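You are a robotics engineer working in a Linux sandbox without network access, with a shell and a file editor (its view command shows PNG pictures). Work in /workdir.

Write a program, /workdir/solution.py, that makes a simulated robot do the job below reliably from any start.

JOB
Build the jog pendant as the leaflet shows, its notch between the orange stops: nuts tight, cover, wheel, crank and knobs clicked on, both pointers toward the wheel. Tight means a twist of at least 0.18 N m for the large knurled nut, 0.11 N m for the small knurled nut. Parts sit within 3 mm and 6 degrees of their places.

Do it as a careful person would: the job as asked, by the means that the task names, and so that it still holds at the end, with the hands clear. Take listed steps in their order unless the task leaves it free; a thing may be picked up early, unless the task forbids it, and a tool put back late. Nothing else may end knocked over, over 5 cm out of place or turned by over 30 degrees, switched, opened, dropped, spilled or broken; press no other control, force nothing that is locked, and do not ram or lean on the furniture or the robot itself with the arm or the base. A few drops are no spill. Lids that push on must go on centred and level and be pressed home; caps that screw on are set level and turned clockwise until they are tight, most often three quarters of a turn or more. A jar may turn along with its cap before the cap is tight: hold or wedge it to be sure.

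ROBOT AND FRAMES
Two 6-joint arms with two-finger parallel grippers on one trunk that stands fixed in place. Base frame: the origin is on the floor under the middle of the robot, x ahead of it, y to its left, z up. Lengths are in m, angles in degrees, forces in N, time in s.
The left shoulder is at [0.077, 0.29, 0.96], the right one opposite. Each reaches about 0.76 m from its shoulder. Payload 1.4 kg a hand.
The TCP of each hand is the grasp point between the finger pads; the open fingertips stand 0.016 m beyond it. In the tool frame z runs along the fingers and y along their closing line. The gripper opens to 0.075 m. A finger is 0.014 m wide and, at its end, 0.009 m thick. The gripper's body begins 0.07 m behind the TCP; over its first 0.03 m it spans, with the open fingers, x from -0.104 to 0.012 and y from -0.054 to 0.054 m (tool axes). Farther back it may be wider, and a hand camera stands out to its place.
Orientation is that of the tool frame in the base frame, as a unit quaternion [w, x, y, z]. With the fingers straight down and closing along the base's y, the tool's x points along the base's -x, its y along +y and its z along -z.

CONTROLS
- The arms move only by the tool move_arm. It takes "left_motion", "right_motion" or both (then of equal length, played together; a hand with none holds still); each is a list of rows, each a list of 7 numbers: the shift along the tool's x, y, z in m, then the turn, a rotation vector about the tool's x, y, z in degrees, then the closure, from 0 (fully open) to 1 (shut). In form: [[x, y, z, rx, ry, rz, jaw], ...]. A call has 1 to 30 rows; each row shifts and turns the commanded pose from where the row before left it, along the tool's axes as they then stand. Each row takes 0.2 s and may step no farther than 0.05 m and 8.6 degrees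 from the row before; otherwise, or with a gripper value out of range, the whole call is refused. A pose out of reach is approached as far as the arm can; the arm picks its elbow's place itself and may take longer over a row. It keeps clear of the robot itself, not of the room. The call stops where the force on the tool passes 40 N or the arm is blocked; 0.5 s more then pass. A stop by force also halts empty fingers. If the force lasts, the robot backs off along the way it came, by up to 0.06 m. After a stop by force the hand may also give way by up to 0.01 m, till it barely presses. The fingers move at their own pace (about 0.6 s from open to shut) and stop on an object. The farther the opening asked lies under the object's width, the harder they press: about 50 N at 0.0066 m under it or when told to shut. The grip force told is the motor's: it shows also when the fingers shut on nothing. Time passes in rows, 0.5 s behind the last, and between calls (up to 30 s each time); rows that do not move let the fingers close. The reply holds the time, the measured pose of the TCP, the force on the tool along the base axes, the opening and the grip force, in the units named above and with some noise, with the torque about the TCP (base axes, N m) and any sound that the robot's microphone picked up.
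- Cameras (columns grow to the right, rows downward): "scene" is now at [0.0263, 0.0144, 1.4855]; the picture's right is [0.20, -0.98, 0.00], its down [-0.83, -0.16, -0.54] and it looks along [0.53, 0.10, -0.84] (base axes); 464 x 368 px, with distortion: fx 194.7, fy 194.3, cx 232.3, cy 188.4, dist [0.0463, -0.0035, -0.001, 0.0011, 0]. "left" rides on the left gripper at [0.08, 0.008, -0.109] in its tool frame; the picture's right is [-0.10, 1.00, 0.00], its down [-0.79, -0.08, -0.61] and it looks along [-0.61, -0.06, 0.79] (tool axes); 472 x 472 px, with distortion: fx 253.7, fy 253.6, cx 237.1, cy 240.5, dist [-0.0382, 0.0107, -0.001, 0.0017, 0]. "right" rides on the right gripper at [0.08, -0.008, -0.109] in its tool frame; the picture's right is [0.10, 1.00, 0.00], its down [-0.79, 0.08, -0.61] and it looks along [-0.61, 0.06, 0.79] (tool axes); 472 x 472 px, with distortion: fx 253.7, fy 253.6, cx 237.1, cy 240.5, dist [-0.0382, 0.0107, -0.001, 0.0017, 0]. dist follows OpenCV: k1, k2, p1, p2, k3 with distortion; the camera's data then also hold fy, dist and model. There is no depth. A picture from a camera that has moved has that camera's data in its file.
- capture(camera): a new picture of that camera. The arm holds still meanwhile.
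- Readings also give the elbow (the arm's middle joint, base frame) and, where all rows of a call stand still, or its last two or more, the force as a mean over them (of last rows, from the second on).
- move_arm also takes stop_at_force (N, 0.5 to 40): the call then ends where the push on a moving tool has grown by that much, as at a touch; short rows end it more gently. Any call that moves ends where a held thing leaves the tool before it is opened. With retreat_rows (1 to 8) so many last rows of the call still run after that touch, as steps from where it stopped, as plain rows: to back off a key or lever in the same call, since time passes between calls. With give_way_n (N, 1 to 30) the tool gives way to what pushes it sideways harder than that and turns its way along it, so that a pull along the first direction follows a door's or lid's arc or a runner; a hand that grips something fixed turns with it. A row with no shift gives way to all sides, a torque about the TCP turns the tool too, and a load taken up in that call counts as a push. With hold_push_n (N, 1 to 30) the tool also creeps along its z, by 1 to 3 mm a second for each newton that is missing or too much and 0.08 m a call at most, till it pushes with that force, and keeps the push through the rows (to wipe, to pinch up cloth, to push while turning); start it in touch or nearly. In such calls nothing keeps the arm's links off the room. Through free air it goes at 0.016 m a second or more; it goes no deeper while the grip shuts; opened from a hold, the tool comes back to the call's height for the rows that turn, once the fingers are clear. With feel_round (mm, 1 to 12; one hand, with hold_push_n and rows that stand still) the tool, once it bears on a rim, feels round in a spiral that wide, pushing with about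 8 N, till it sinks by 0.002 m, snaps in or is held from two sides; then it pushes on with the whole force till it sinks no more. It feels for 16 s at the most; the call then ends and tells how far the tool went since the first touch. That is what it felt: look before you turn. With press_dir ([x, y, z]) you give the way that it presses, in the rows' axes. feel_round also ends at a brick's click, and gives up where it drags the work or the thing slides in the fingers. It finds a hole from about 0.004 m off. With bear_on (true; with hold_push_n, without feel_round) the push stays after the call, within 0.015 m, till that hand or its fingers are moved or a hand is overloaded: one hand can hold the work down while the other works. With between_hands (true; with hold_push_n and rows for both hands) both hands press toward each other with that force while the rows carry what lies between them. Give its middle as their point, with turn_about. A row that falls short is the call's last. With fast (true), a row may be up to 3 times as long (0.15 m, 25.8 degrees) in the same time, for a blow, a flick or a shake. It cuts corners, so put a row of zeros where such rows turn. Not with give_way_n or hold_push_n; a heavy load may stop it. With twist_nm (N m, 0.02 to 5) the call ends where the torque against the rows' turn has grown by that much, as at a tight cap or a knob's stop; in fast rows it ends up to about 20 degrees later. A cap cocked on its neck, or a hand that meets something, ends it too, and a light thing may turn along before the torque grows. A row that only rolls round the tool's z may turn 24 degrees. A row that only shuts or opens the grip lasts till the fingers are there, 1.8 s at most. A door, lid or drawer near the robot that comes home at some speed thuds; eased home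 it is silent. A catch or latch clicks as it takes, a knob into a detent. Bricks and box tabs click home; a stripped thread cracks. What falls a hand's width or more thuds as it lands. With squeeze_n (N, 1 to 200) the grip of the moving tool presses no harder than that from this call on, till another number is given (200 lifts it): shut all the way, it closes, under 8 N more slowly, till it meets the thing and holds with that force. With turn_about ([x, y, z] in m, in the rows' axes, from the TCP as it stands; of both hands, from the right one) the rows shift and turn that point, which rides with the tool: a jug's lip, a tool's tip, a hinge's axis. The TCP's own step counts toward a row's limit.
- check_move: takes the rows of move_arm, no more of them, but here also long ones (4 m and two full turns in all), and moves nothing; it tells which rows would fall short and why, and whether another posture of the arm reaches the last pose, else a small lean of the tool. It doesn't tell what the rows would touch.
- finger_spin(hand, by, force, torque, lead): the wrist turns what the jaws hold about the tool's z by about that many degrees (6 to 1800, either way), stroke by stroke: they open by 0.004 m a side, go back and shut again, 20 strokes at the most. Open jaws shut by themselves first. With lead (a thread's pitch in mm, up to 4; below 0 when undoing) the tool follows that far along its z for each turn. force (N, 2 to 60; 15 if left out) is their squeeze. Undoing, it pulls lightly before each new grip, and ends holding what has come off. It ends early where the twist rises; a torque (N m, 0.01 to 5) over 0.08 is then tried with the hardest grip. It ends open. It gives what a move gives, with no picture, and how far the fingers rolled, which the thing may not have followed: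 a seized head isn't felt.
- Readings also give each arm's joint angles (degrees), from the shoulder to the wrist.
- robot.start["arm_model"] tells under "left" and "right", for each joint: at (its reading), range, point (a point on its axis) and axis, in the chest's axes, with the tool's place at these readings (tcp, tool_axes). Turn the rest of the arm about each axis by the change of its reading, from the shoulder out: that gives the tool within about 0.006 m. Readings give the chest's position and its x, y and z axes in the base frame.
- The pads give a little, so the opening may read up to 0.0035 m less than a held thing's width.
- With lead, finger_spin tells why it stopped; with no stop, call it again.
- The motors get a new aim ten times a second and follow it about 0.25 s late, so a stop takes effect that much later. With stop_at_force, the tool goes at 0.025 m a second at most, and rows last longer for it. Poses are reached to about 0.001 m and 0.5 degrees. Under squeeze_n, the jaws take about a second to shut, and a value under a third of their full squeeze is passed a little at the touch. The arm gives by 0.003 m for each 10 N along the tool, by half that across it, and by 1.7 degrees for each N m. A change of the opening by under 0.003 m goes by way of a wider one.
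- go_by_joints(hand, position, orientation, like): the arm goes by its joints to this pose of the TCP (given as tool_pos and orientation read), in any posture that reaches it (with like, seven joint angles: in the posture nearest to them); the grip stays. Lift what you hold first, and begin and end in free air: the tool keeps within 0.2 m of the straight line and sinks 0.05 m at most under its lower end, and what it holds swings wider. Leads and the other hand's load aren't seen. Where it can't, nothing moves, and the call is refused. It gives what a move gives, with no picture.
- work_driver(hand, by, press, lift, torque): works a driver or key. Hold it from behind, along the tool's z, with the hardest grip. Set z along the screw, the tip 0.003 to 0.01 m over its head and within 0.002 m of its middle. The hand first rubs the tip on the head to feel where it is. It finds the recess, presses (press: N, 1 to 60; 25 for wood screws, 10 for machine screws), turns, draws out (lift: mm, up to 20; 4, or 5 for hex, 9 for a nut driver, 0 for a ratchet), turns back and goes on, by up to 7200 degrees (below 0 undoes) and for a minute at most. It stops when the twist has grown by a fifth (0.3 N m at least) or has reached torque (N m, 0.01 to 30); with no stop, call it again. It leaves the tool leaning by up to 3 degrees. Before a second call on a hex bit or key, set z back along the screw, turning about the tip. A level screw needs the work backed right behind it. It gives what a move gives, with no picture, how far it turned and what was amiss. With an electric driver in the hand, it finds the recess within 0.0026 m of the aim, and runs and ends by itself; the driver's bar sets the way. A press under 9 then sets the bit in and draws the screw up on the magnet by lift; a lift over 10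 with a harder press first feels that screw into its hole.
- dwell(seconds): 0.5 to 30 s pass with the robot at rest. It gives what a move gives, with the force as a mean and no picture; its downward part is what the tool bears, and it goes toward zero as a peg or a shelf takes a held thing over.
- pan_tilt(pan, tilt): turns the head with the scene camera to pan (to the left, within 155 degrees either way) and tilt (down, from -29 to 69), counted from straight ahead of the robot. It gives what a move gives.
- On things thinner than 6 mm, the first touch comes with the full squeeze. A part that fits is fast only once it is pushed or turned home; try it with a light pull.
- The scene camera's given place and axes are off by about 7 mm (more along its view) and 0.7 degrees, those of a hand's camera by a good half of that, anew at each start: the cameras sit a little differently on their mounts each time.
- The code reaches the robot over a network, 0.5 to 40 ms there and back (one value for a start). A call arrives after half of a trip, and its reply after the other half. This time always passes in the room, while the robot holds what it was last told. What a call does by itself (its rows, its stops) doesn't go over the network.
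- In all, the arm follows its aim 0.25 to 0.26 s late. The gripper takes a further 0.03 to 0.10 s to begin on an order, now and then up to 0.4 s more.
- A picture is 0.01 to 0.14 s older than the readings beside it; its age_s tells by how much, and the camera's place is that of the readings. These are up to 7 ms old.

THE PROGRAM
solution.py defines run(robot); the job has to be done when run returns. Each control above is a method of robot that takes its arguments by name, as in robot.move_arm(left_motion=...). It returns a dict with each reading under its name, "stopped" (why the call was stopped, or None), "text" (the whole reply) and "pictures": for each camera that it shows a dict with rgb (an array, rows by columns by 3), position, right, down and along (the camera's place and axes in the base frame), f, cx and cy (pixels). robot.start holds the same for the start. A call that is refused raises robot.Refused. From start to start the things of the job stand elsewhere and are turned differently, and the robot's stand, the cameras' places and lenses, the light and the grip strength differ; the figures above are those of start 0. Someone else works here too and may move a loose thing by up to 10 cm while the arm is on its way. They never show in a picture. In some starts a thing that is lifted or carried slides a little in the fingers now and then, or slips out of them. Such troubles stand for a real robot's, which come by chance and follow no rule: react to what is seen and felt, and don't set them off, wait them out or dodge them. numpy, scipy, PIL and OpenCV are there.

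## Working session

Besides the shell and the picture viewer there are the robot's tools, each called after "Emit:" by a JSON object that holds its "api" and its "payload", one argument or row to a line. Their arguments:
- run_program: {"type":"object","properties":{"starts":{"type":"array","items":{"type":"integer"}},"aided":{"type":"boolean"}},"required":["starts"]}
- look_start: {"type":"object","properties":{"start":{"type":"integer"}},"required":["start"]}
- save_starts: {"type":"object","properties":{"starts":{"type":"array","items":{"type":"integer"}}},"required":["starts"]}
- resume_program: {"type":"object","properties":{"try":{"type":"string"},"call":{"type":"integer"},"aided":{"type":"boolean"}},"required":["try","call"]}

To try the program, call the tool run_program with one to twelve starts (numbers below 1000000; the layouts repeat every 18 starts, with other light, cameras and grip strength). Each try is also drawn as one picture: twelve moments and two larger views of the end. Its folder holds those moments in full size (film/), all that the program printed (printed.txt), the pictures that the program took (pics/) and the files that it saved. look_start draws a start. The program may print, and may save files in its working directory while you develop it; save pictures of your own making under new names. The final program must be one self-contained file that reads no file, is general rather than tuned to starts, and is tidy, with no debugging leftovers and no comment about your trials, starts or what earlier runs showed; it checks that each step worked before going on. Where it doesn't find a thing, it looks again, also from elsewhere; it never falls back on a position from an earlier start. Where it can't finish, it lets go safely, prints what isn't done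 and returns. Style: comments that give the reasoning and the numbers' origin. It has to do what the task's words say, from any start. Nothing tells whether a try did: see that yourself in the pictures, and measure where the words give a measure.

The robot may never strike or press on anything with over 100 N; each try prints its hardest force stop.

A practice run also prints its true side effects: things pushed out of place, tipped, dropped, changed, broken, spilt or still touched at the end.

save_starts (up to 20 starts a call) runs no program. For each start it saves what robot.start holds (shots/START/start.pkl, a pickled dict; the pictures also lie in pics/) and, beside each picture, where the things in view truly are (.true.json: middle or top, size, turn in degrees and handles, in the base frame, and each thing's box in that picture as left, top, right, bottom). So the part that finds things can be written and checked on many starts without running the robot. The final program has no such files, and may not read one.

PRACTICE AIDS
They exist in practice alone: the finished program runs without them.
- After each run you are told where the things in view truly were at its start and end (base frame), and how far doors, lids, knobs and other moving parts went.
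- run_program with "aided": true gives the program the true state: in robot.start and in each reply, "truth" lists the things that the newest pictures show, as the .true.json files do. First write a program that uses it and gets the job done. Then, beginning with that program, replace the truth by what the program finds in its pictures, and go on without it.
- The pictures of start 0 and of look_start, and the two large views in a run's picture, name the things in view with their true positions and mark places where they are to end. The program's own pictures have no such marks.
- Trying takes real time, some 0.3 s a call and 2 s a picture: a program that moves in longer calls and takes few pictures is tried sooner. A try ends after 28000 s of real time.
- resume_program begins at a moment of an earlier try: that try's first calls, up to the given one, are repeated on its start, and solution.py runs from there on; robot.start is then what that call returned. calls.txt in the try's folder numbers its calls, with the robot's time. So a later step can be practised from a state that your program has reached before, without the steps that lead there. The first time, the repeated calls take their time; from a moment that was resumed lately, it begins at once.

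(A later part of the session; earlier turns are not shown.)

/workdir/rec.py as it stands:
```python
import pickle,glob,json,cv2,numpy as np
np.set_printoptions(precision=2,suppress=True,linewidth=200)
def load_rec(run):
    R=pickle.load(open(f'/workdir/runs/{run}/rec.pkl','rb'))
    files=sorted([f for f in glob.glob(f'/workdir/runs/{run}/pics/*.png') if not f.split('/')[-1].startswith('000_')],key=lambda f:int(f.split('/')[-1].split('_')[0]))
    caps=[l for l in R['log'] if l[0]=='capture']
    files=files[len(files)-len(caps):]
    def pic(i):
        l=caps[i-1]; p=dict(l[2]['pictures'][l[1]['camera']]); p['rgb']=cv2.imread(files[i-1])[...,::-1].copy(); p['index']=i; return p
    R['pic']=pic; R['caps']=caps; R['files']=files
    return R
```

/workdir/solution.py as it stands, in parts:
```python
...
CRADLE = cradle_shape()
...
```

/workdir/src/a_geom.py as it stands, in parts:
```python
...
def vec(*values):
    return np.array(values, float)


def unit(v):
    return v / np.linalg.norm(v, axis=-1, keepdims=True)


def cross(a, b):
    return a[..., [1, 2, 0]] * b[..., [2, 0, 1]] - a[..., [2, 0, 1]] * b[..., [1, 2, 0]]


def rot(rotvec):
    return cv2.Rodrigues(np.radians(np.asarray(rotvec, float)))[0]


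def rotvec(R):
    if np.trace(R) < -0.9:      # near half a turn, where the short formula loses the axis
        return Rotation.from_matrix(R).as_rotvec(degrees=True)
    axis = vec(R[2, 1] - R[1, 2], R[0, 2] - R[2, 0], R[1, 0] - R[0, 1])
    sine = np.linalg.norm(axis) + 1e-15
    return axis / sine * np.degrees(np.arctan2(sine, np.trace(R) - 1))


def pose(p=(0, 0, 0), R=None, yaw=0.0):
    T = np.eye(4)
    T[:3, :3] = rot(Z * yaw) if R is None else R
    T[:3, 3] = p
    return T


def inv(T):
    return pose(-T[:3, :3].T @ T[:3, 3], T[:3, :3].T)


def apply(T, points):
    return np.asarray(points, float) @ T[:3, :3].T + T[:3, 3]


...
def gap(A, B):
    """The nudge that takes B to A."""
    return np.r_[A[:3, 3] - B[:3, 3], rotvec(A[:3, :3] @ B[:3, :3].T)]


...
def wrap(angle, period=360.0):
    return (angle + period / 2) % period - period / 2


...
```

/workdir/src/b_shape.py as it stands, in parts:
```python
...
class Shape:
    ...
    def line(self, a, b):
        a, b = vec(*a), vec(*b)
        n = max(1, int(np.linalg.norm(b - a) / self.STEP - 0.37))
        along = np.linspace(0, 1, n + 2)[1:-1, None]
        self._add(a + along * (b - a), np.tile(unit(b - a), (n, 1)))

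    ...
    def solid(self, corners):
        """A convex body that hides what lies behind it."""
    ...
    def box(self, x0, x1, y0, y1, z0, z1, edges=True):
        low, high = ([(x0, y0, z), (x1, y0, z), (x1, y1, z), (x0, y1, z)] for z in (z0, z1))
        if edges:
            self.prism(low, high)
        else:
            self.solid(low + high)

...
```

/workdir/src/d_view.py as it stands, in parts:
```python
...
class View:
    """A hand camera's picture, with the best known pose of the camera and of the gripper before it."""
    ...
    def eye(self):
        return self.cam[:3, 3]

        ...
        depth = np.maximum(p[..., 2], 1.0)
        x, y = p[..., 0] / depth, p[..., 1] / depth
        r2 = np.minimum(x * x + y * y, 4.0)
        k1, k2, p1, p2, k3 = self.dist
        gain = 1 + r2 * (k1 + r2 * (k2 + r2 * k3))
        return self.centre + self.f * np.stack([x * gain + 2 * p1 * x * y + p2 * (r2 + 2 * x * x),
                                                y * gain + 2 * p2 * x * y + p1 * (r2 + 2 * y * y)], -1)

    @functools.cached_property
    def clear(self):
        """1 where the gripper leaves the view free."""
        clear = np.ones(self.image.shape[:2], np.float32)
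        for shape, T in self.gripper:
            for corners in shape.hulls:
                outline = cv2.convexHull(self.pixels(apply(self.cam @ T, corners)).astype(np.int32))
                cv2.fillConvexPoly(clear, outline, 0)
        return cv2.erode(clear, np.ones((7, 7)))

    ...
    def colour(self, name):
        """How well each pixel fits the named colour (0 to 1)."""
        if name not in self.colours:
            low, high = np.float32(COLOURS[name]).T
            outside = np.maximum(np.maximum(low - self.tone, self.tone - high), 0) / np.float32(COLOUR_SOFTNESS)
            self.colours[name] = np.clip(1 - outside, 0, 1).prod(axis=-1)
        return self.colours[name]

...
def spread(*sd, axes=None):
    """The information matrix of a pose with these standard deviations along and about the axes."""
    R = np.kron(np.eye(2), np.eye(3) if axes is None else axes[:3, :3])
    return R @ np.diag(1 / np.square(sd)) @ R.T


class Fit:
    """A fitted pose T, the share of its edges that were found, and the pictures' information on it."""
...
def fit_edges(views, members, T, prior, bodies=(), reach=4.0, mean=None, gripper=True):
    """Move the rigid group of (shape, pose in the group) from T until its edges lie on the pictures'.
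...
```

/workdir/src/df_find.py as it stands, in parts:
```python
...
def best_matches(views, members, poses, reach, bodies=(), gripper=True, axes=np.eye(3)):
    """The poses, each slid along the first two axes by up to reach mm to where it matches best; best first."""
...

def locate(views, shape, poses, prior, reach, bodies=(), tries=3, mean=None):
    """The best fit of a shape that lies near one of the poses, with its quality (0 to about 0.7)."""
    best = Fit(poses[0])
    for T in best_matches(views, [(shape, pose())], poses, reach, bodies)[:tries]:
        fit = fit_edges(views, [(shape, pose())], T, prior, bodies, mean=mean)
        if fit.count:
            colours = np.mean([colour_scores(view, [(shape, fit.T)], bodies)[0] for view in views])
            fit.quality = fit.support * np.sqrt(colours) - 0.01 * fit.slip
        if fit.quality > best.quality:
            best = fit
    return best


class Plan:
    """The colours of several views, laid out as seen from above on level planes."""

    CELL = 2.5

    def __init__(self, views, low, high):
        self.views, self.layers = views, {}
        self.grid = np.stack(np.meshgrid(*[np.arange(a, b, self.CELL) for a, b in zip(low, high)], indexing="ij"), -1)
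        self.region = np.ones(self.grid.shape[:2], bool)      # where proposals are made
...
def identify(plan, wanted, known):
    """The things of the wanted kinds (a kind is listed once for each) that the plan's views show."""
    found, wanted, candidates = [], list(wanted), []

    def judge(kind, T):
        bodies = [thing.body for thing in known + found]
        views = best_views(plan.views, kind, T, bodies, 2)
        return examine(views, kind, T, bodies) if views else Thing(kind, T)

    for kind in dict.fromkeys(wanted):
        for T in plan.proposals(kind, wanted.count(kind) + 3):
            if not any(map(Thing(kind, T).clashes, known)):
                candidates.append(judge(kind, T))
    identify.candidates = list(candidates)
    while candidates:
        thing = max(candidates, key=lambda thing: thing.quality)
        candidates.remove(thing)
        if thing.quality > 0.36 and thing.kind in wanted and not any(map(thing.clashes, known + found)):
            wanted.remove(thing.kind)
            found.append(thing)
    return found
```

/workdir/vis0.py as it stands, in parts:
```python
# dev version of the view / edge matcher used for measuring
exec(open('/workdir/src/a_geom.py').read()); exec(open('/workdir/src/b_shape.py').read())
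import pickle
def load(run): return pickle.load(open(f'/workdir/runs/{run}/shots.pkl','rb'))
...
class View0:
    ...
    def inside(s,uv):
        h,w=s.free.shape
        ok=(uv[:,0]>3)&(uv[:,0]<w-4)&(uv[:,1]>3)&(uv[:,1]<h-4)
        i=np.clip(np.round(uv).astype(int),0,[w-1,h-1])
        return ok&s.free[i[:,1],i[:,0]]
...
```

View /workdir/v/a.png

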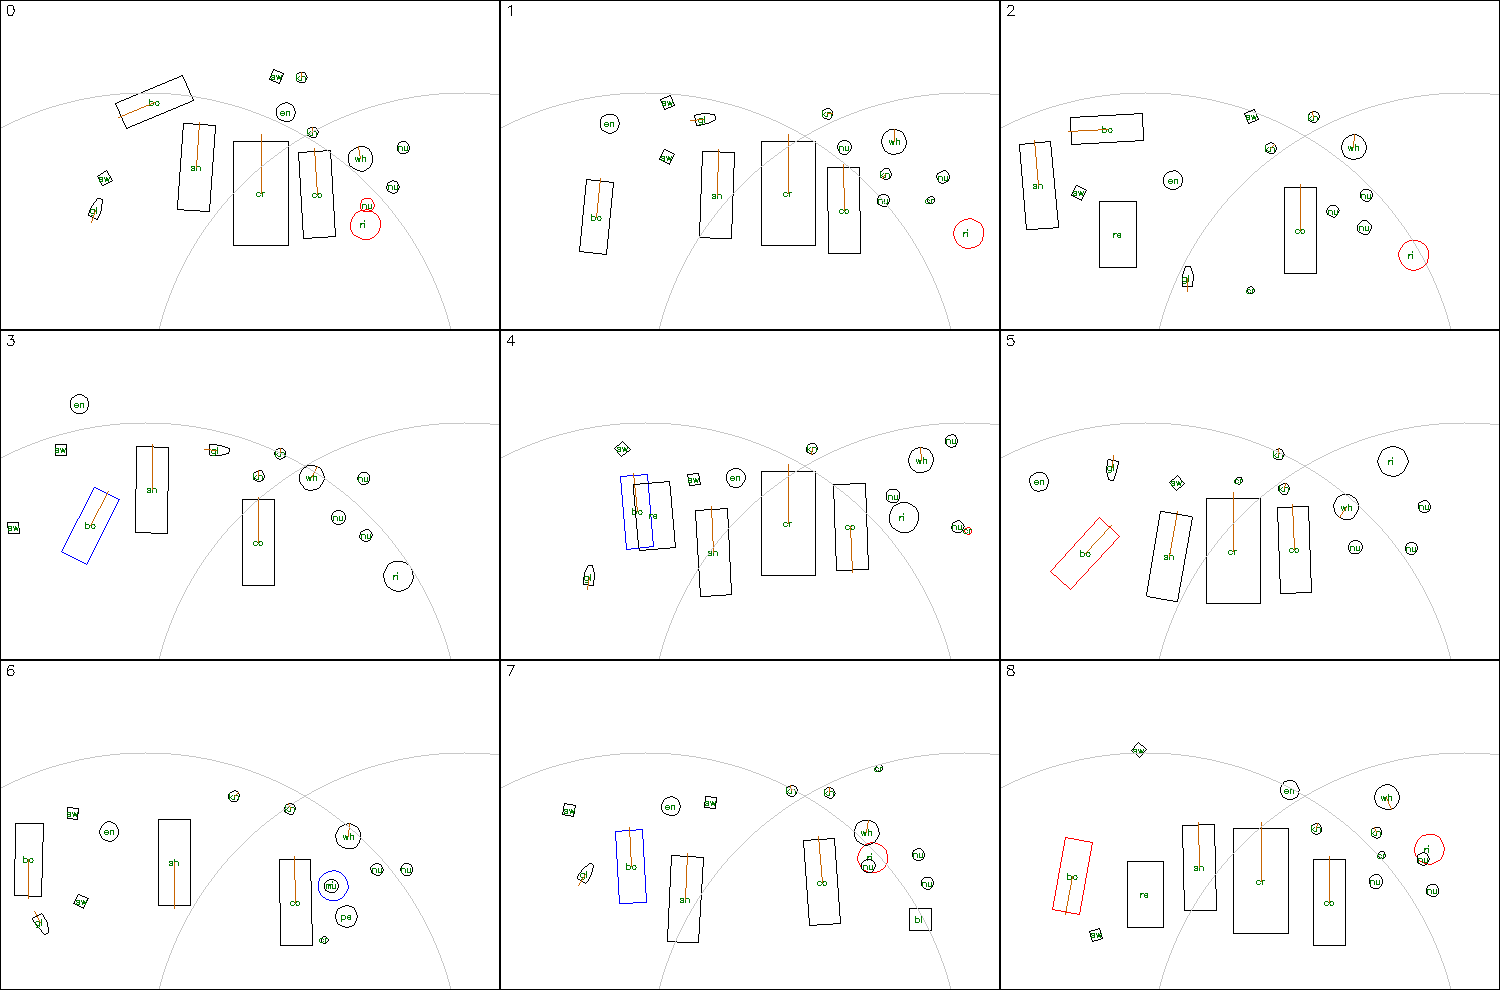

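View /workdir/v/b.png

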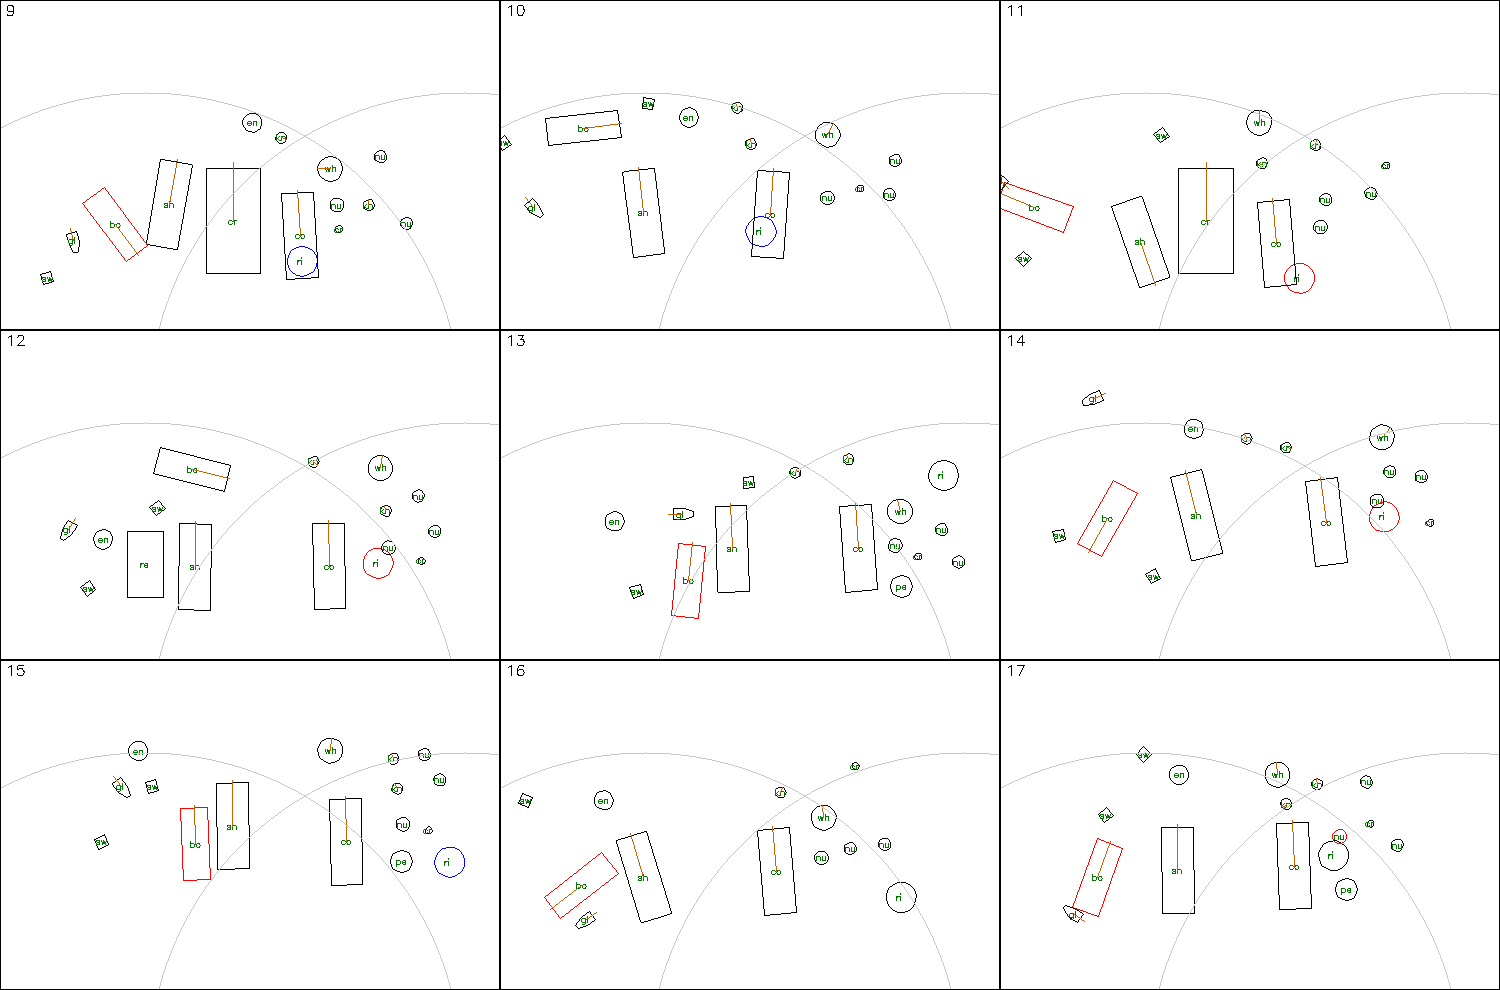

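```bash
cd /workdir && cat > src/e_arm.py <<'EOF'


# ---------------------------------------------------------------------------
# The arms.
# ---------------------------------------------------------------------------

DOWN = np.diag([-1.0, 1.0, -1.0])     # fingers straight down, closing along the base's y
FULL_OPENING = 75.0
TIP = 17.3      # the fingertips touch 1.3 mm beyond the 16 mm of their outline


class Trouble(Exception):
    """A step cannot be done the way it was tried."""


def hand_pose(p, yaw=0.0, lean=0.0):
    """A tool pose with the fingers down, turned by yaw, their tips leaning away from the camera."""
    return pose(p, rot(Z * yaw) @ rot(-Y * lean) @ DOWN)


def finger_shape(side):
    """One finger (inner face at y = 0) in the tool's frame, with the edges of its outline."""
    def mirrored(*points):
        return [(x, side * y, z) for x, y, z in points]
    s = Shape()
    inner = mirrored((5.4, 0.1, 16), (-5.4, 0.1, 16), (-16.95, 0, 3), (-42.3, 1.7, -25))
    outer = mirrored((5.4, 0.1, 16), (5.4, 2.85, 16), (5.7, 7.55, -11.3), (5.85, 21.5, -45))
    for chain in (inner, outer):
        for a, b in zip(chain, chain[1:]):
            s.line(a, b)
    s.solid(inner[:3] + outer[1:3] + mirrored((-5.4, 2.85, 16), (5.7, 0, -11.3), (-30, 0.5, -11.3), (-30, 7.5, -11.3)))
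    s.solid(mirrored(*[(x, y, z) for z, back, thick in ((-11.3, -30, 7.55), (-70, -83, 32))
                       for x in (5.9, back) for y in (0.5, thick)]))
    return s


FINGERS = {side: finger_shape(side) for side in (-1, 1)}
PALM = Shape()
PALM.box(-104, 13, -75, 75, -140, -58, edges=False)


def fingers_at(opening):
    return [(FINGERS[side], pose(Y * side * opening / 2)) for side in FINGERS]


@functools.lru_cache(maxsize=None)
def hand_points(opening):
    """Points on the fingers, close together near the tips, and under the gripper's body and camera."""
    points = []
    for z in (TIP, 14, 11, 8, 4, 0, -5, -11, -18, -26, -35, -45, -57):
        back, thick = (np.interp(z, (-70, -11.3, 16), values) for values in ((-83, -30, -5.4), (32, 7.6, 3.5)))
        for x, y in itertools.product(np.linspace(back, 5.8, min(8, int(2 - back / 2.5))), (0, thick)):
            points += [(x, side * (opening / 2 + y), z) for side in (-1, 1)]
    points += itertools.product(np.linspace(-104, 12, 9), np.linspace(-54, 54, 7), [-70])
    points += itertools.product((-104, -60), (-60, 0, 60), [-130])
    points += itertools.product((35, 60), (-35, 0, 35), [-105])
    points += itertools.product((80, 100), (-35, 0, 35), (-100, -135))
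    return np.array(points, float)


class Link:
    """The robot, with its newest readings."""

    def __init__(self, robot):
        self.robot, self.state = robot, dict(robot.start)

    def call(self, name, **arguments):
        try:
            reply = getattr(self.robot, name)(**arguments)
        except self.robot.Refused as refusal:
            raise Trouble(f"{name} was refused: {refusal}") from None
        self.state.update(reply)
        return reply


def told_camera(picture):
    return pose(1000 * vec(*picture["position"]),
                Rotation.from_matrix(np.array([picture[k] for k in ("right", "down", "along")]).T).as_matrix())


class Arm:
    """One arm, commanded in true poses of the cradle's frame.

    The readings are off by several degrees, which is modelled as an offset for each joint and a shift
    of the arm's foot. Both are fitted to pictures that show the cradle.
    """

    JOINTS = [0, 1, 3, 4, 5, 6]       # the third of the seven readings is a dummy
    # The first joint and the foot also take up the error in the first guess of the cradle's pose.
    ERROR_SPREAD = vec(5, 1, 1, 4, 4, 5, 40, 40, 30)
    PLAY = vec(0.15, 0.1, 0.12, 0.3, 0.3, 0.3, 0.5, 0.5, 0.5)     # what no such model explains

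    def __init__(self, link, side):
        self.link, self.side = link, side
        model, chest = link.state["arm_model"][side], 1000 * vec(*link.state["chest position"])
        self.zero, self.range = (np.array(model[k], float)[self.JOINTS] for k in ("at", "range"))
        self.pivots = 1000 * np.array(model["point"])[self.JOINTS] + chest
        self.axes = unit(np.array(model["axis"], float)[self.JOINTS])
        self.home = pose(1000 * vec(*model["tcp"]) + chest,
                         Rotation.from_matrix(np.array(model["tool_axes"]).T).as_matrix())
        self.mount = inv(self.home) @ told_camera(link.state["pictures"][side])
        self.base = pose()            # the robot's frame in the cradle's
        self.drift = pose()           # what the newest picture adds to the model, good near where it was taken
        self.errors, self.doubt, self.sightings = np.zeros(9), np.diag(self.ERROR_SPREAD ** 2), []
        self.span = FULL_OPENING      # the opening last asked for
        self.held, self.hold = None, None     # the thing in the fingers, and its pose in the tool's frame

    def read(self, name):
        return self.link.state[f"{self.side}_{name}"]

    def joints(self):
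        return np.array(self.read("joint angles"), float)[self.JOINTS]

    def opening(self):
        return 1000 * self.read("opening")

    @property
    def shoulder(self):
        return apply(self.base, self.pivots[0] + self.errors[6:])

    def bearing(self, point):
        """The yaw of the line from the shoulder to the point."""
        return np.degrees(np.arctan2(*(point - self.shoulder)[1::-1]))

    def chain(self, q):
        """The tool's pose at these joint angles, with the joints' axes and pivots, in the robot's frame."""
        T, axes, pivots = np.eye(4), [], []
        for axis, pivot, angle in zip(self.axes, self.pivots, q - self.zero):
            axes.append(T[:3, :3] @ axis)
            pivots.append(T[:3, :3] @ pivot + T[:3, 3])
            R = rot(axis * angle)
            T = T @ pose(pivot - R @ pivot, R)
        return T @ self.home, np.array(axes), np.array(pivots)

    def model(self, q):
        """The modelled tool pose, and how each error would move what rides with it at the cradle's origin."""
        T, axes, pivots = self.chain(q + self.errors[:6])
        foot = self.base @ pose(self.errors[6:])
        axes, pivots = axes @ foot[:3, :3].T, apply(foot, pivots)
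        return foot @ T, np.block([[np.radians(cross(pivots, axes)).T, foot[:3, :3]], [axes.T, np.zeros((3, 3))]])

    def tool(self):
        return self.drift @ self.model(self.joints())[0]

    def solve(self, T, margin=3.0):
        """The joint readings that put the tool truly at T, or None where that is out of reach."""
        low, high = self.range[:, 0] + margin, self.range[:, 1] - margin
        low[2] += 3 * margin      # a nearly straight elbow sags and answers badly
        goal, weights = inv(self.drift @ self.base @ pose(self.errors[6:])) @ T, vec(1, 1, 1, 5, 5, 5)
        out = goal[:3, 3] - 150 * goal[:3, 2] - self.pivots[0]
        q, last = vec(self.axes[0, 2] * np.degrees(np.arctan2(out[1], out[0])), 45, 70, 50, 90, 0), np.inf
        for k in range(30):
            now, axes, pivots = self.chain(q + self.errors[:6])
            miss = gap(goal, now) * weights
            size = np.linalg.norm(miss)
            if size < 0.02:
                q[5] = wrap(q[5])
                return q if low[5] <= q[5] <= high[5] else None
            if k > 8 and size > 0.9 * last:
                break
            J = np.vstack([np.radians(cross(axes, now[:3, 3] - pivots)).T, axes.T]) * weights[:, None]
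            step, last = np.linalg.solve(J.T @ J + 0.01 * np.eye(6), J.T @ miss), size
            q = q + step * min(1.0, 45 / np.abs(step).max())
            q[:5] = np.clip(q[:5], low[:5], high[:5])
        return None

    def uncertainty(self):
        """The covariance of the pose in which the cradle will appear to the camera."""
        J = self.model(self.joints())[1]
        return J @ (self.doubt + np.diag((2 * self.PLAY) ** 2)) @ J.T

    def learn(self, cradle, information):
        """Refit the errors with one more sighting: the cradle's pose in the tool's frame."""
        self.sightings.append((self.joints(), cradle, np.linalg.inv(information / 4 + spread(*[50] * 6))))
        for _ in range(3):
            H = np.diag(1 / self.ERROR_SPREAD ** 2)
            g = -H @ self.errors
            for q, seen, covariance in self.sightings:
                T, J = self.model(q)
                miss, W = gap(pose(), T @ seen), np.linalg.inv(covariance + J * self.PLAY ** 2 @ J.T)
                if len(self.sightings) > 4:
                    W /= 1 + miss @ W @ miss / 30
                H, g = H + J.T @ W @ J, g + J.T @ W @ miss
            self.errors = self.errors + np.linalg.solve(H, g)
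        self.doubt = np.linalg.inv(H)

    def view(self):
        picture = self.link.call("capture", camera=self.side)["pictures"][self.side]
        parts = fingers_at(self.opening()) + [(PALM, pose())]
        return View(picture, self.tool() @ self.mount, [(shape, inv(self.mount) @ T) for shape, T in parts])

    def measure_mount(self):
        """Correct the camera's place on the gripper, which is told to only 4 mm, by the fingers' outlines."""
        for span in (FULL_OPENING, 40):
            self.jaws(span)
            view, tool, fingers = self.view(), self.tool(), fingers_at(self.opening())
            near = best_matches([view], fingers, [tool], 9, gripper=False, axes=view.cam)[0]
            fit = fit_edges([view], fingers, near, spread(4, 4, 4, 0.25, 0.25, 0.25), reach=8, mean=tool, gripper=False)
            if fit.support > 0.3:
                self.mount = inv(fit.T) @ view.cam
        self.jaws(FULL_OPENING)

    def row(self, step=None):
        step = pose() if step is None else step
        return [float(v) for v in (*step[:3, 3] / 1000, *rotvec(step[:3, :3]), 1 - self.span / FULL_OPENING)]

    def send(self, rows, **options):
        """Play the rows; returns why the arm stopped early, or None."""
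        for k in range(0, len(rows), 30):
            stopped = self.link.call("move_arm", **{f"{self.side}_motion": rows[k:k + 30]}, **options)["stopped"]
            if stopped:
                return stopped
        return None

    def path(self, start, target, pace):
        """Read poses from one set of joint angles to another: straight, turning the way the joints allow."""
        turns = [self.chain(start + t * (target - start))[0] for t in np.linspace(0, 1, 7)]
        a, b = turns[0][:3, 3], turns[-1][:3, 3]
        turn = 6 * max(np.linalg.norm(gap(u, v)[3:]) for u, v in zip(turns, turns[1:]))
        count = int(max(np.linalg.norm(b - a) / pace, turn / 8.0)) + 1
        return [pose(a + t * (b - a), self.chain(start + t * (target - start))[0][:3, :3])
                for t in np.arange(count + 1) / count]

    def rows_to(self, poses, pace=35.0):
        """Rows through the true poses. They count from the readings, so a repeated move mends what sagged."""
        rows, q = [], self.joints()
        for goal in poses:
            target = self.solve(goal, margin=0.5)
            if target is None:
                raise Trouble(f"the {self.side} arm cannot reach {np.round(goal[:3, 3])}")
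            path = self.path(q, target, pace)
            rows += [self.row(inv(a) @ b) for a, b in zip(path, path[1:])]
            q = target
        return rows

    def move(self, *poses, pace=35.0, **options):
        return self.send(self.rows_to(poses, pace), **options)

    def jaws(self, span, **options):
        self.span = float(np.clip(span, 0, FULL_OPENING))
        return self.send([self.row()], **options)
EOF
python3 - <<'EOF'
import re
p='/workdir/src/b_shape.py'; s=open(p).read()
s+='''
    def distance(self, points):
        """Roughly how far the points (in this shape's frame) lie outside its solids; negative inside."""
        heights = points @ self.planes[:, :3].T + self.planes[:, 3]
        return np.maximum.reduceat(heights, self.firsts, axis=1).min(axis=1)
'''
open(p,'w').write(s)
p='/workdir/src/d_view.py'; s=open(p).read()
s=s.replace('''    @functools.cached_property
    def clear(self):''','''    def rays(self, uv):
        flat = cv2.undistortPoints(np.float64((uv - self.centre) / self.f)[:, None], np.eye(3), self.dist)[:, 0]
        return np.c_[flat, np.ones(len(flat))] @ self.cam[:3, :3].T

    @functools.cached_property
    def clear(self):''')
open(p,'w').write(s)
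p='/workdir/src/df_find.py'; s=open(p).read()
s=s.replace('''class Plan:''','''def find_cradle(view):
    """The cradle's fit, found by its four orange stops, whose spread in the picture tells the distance."""
    orange, best = (view.colour("orange") * view.clear > 0.7).astype(np.uint8), Fit(pose())
    count, clusters = cv2.connectedComponents(cv2.dilate(orange, np.ones((35, 35))))
    for k in range(1, count):
        uv = np.argwhere((clusters == k) & (orange > 0))[:, ::-1]
        if len(uv) < 60:
            continue
        rays = view.rays(uv)
        rays /= np.maximum(-rays[:, 2:], 0.1)
        spreads, axes = np.linalg.eigh(np.cov(rays[:, :2].T))
        yaw = np.degrees(np.arctan2(axes[1, 0], axes[0, 0]))
        # The stops' middle lies 71 mm from the cradle's and 20 mm up; they spread by 30 mm across.
        poses = [pose(view.eye + rays.mean(axis=0) * 30 * scale / np.sqrt(spreads[1]), yaw=yaw + flip + turn)
                 @ pose((71, 0, -20))
                 for flip in (0, 180) for turn in (-6, -3, 0, 3, 6) for scale in (0.9, 0.95, 1, 1.05, 1.1)]
        fit = locate([view], CRADLE.shape, poses, spread(20, 20, 20, 5, 5, 5), 12, tries=5, search=10)
        best = max(best, fit, key=lambda fit: fit.quality)
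    return best


class Plan:''')
s=s.replace("def locate(views, shape, poses, prior, reach, bodies=(), tries=3, mean=None):","def locate(views, shape, poses, prior, reach, bodies=(), tries=3, mean=None, search=4.0):")
s=s.replace("fit = fit_edges(views, [(shape, pose())], T, prior, bodies, mean=mean)","fit = fit_edges(views, [(shape, pose())], T, prior, bodies, search, mean)")
s=s.replace("    identify.candidates = list(candidates)\n","")
open(p,'w').write(s)
EOF
python3 - <<'EOF'
import pickle,numpy as np
for s in range(0,18,2):
    d=pickle.load(open(f'/workdir/shots/{s}/start.pkl','rb'))
    p=d['pictures']['scene']; o=np.array(p['position']);a=np.array(p['along'])
    print(s,d['left_tool_pos'],d['right_tool_pos'],(o+a*(0.74-o[2])/a[2]).round(3))
print(d['arm_model']['left'])
EOF
```

```text
0 [0.3008, 0.1414, 0.9588] [0.2593, -0.4689, 0.9577] [0.491 0.107 0.74 ]
2 [0.2935, 0.2639, 0.9579] [0.2984, -0.4071, 0.9566] [0.484 0.213 0.74 ]
4 [0.3037, 0.1372, 0.9844] [0.2548, -0.4709, 0.993] [0.646 0.156 0.74 ]
6 [0.3419, 0.1982, 0.958] [0.3212, -0.0845, 0.9584] [0.413 0.172 0.74 ]
8 [0.3081, 0.1297, 0.9583] [0.2609, -0.4651, 0.9576] [0.4   0.108 0.74 ]
10 [0.3297, 0.2137, 0.9603] [0.2912, -0.4161, 0.9559] [0.479 0.131 0.74 ]
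12 [0.3418, 0.1925, 0.959] [0.2627, -0.4601, 0.9565] [0.439 0.109 0.74 ]
14 [0.2993, 0.1432, 1.0156] [0.2637, -0.4573, 1.0122] [0.682 0.079 0.74 ]
16 [0.2901, 0.2676, 1.0262] [0.2948, -0.4087, 0.9547] [0.609 0.072 0.74 ]Traceback (most recent call last):
  File "<stdin>", line 6, in <module>
KeyError: 'arm_model'
```

```bash
cd /workdir && python3 - <<'EOF'
from rec import *
R=load_rec('011_start2'); s=R['log'][0][2]
m=s['arm_model']['left']
for k,v in m.items(): print(k,v)
print(s['left_tool_pos'],s['left_orientation'],s['left_joint angles'])
print([k for k in s.keys()])
for l in R['log']:
    if l[0]=='move_arm' and 'hold_push_n' in l[1]: print(l[2]['text'][:900])
EOF
```

```text
at [7.2, 1.77, 0.0, 107.71, 70.45, 89.77, 7.33]
range [[-148.0, 173.0], [-88.0, 118.0], [0.0, 0.0], [2.0, 175.0], [-88.0, 88.0], [2.0, 178.0], [-118.0, 118.0]]
point [[0.06, 0.3, -0.0409], [0.0798, 0.2975, 0.0], [0.0798, 0.2975, 0.0], [0.0879, 0.2964, 0.2639], [0.3369, 0.265, 0.2387], [0.3762, 0.26, 0.1648], [0.337, 0.2648, 0.1294]]
axis [[0.0, 0.0, -1.0], [0.1254, 0.9921, 0.0], [0.0, 0.0, 0.0], [0.1254, 0.9921, 0.0], [0.1254, 0.9921, 0.0], [0.9921, -0.1254, 0.0013], [-0.0008, 0.0042, 1.0]]
slides [False, False, False, False, False, False, False]
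tcp [0.2932, 0.2642, -0.0016]
tool_axes [[-1.0, -0.0021, -0.0008], [-0.0021, 1.0, -0.0042], [0.0008, -0.0042, -1.0]]
[0.2935, 0.2639, 0.9579] [0.0, -0.001, 1.0, -0.002] [7.2, 1.8, 0.0, 107.7, 70.4, 89.8, 7.3]
['stopped', 'text', 'time_s', 'left_tool_pos', 'left_orientation', 'left_contact_force', 'left_wrist_torque', 'left_opening', 'left_gripper_force', 'left_joint angles', 'left_elbow', 'right_tool_pos', 'right_orientation', 'right_contact_force', 'right_wrist_torque', 'right_opening', 'right_gripper_force', 'right_joint angles', 'right_elbow', 'chest position', 'chest axes', 'head pan, tilt', 'truth', 'pictures', 'arm_model']
time_s: 36.6
left_tool_pos: [0.4213, 0.126, 0.7692]
left_orientation: [0.014, -0.022, 1.0, -0.014]
left_contact_force: [3.1, -1.4, 6.4]
left_mean force: [-0.5, 0.57, 6.51]
left_still pressing with: 8
left_wrist_torque: [0.14, 0.09, 0.0]
left_opening: 0.0203
left_gripper_force: 0.5
left_joint angles: [22.7, 47.0, 0.0, 87.6, 43.2, 89.2, 25.2]
left_elbow: [0.2548, 0.2166, 1.1398]
right_tool_pos: [0.2287, -0.3402, 0.9479]
right_orientation: [-0.002, 0.002, 1.0, -0.002]
right_contact_force: [0.7, -0.5, -0.7]
right_mean force: [0.38, -0.35, 0.37]
right_wrist_torque: [-0.01, 0.03, 0.0]
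right_opening: 0.0752
right_gripper_force: 0.1
right_joint angles: [-10.4, -11.6, 0.0, 122.4, 69.3, 90.2, -10.3]
right_elbow: [0.0299, -0.2926, 1.2201]
left joints allow a turn about the tool's z of: [150.0, -90.0]
chest position: [0.0, 0.0007, 0.9602]
chest axes: [[1.0, 0.0, 0.0001], [0.0, 1.0, 0.0], [-0.0001, 0
```

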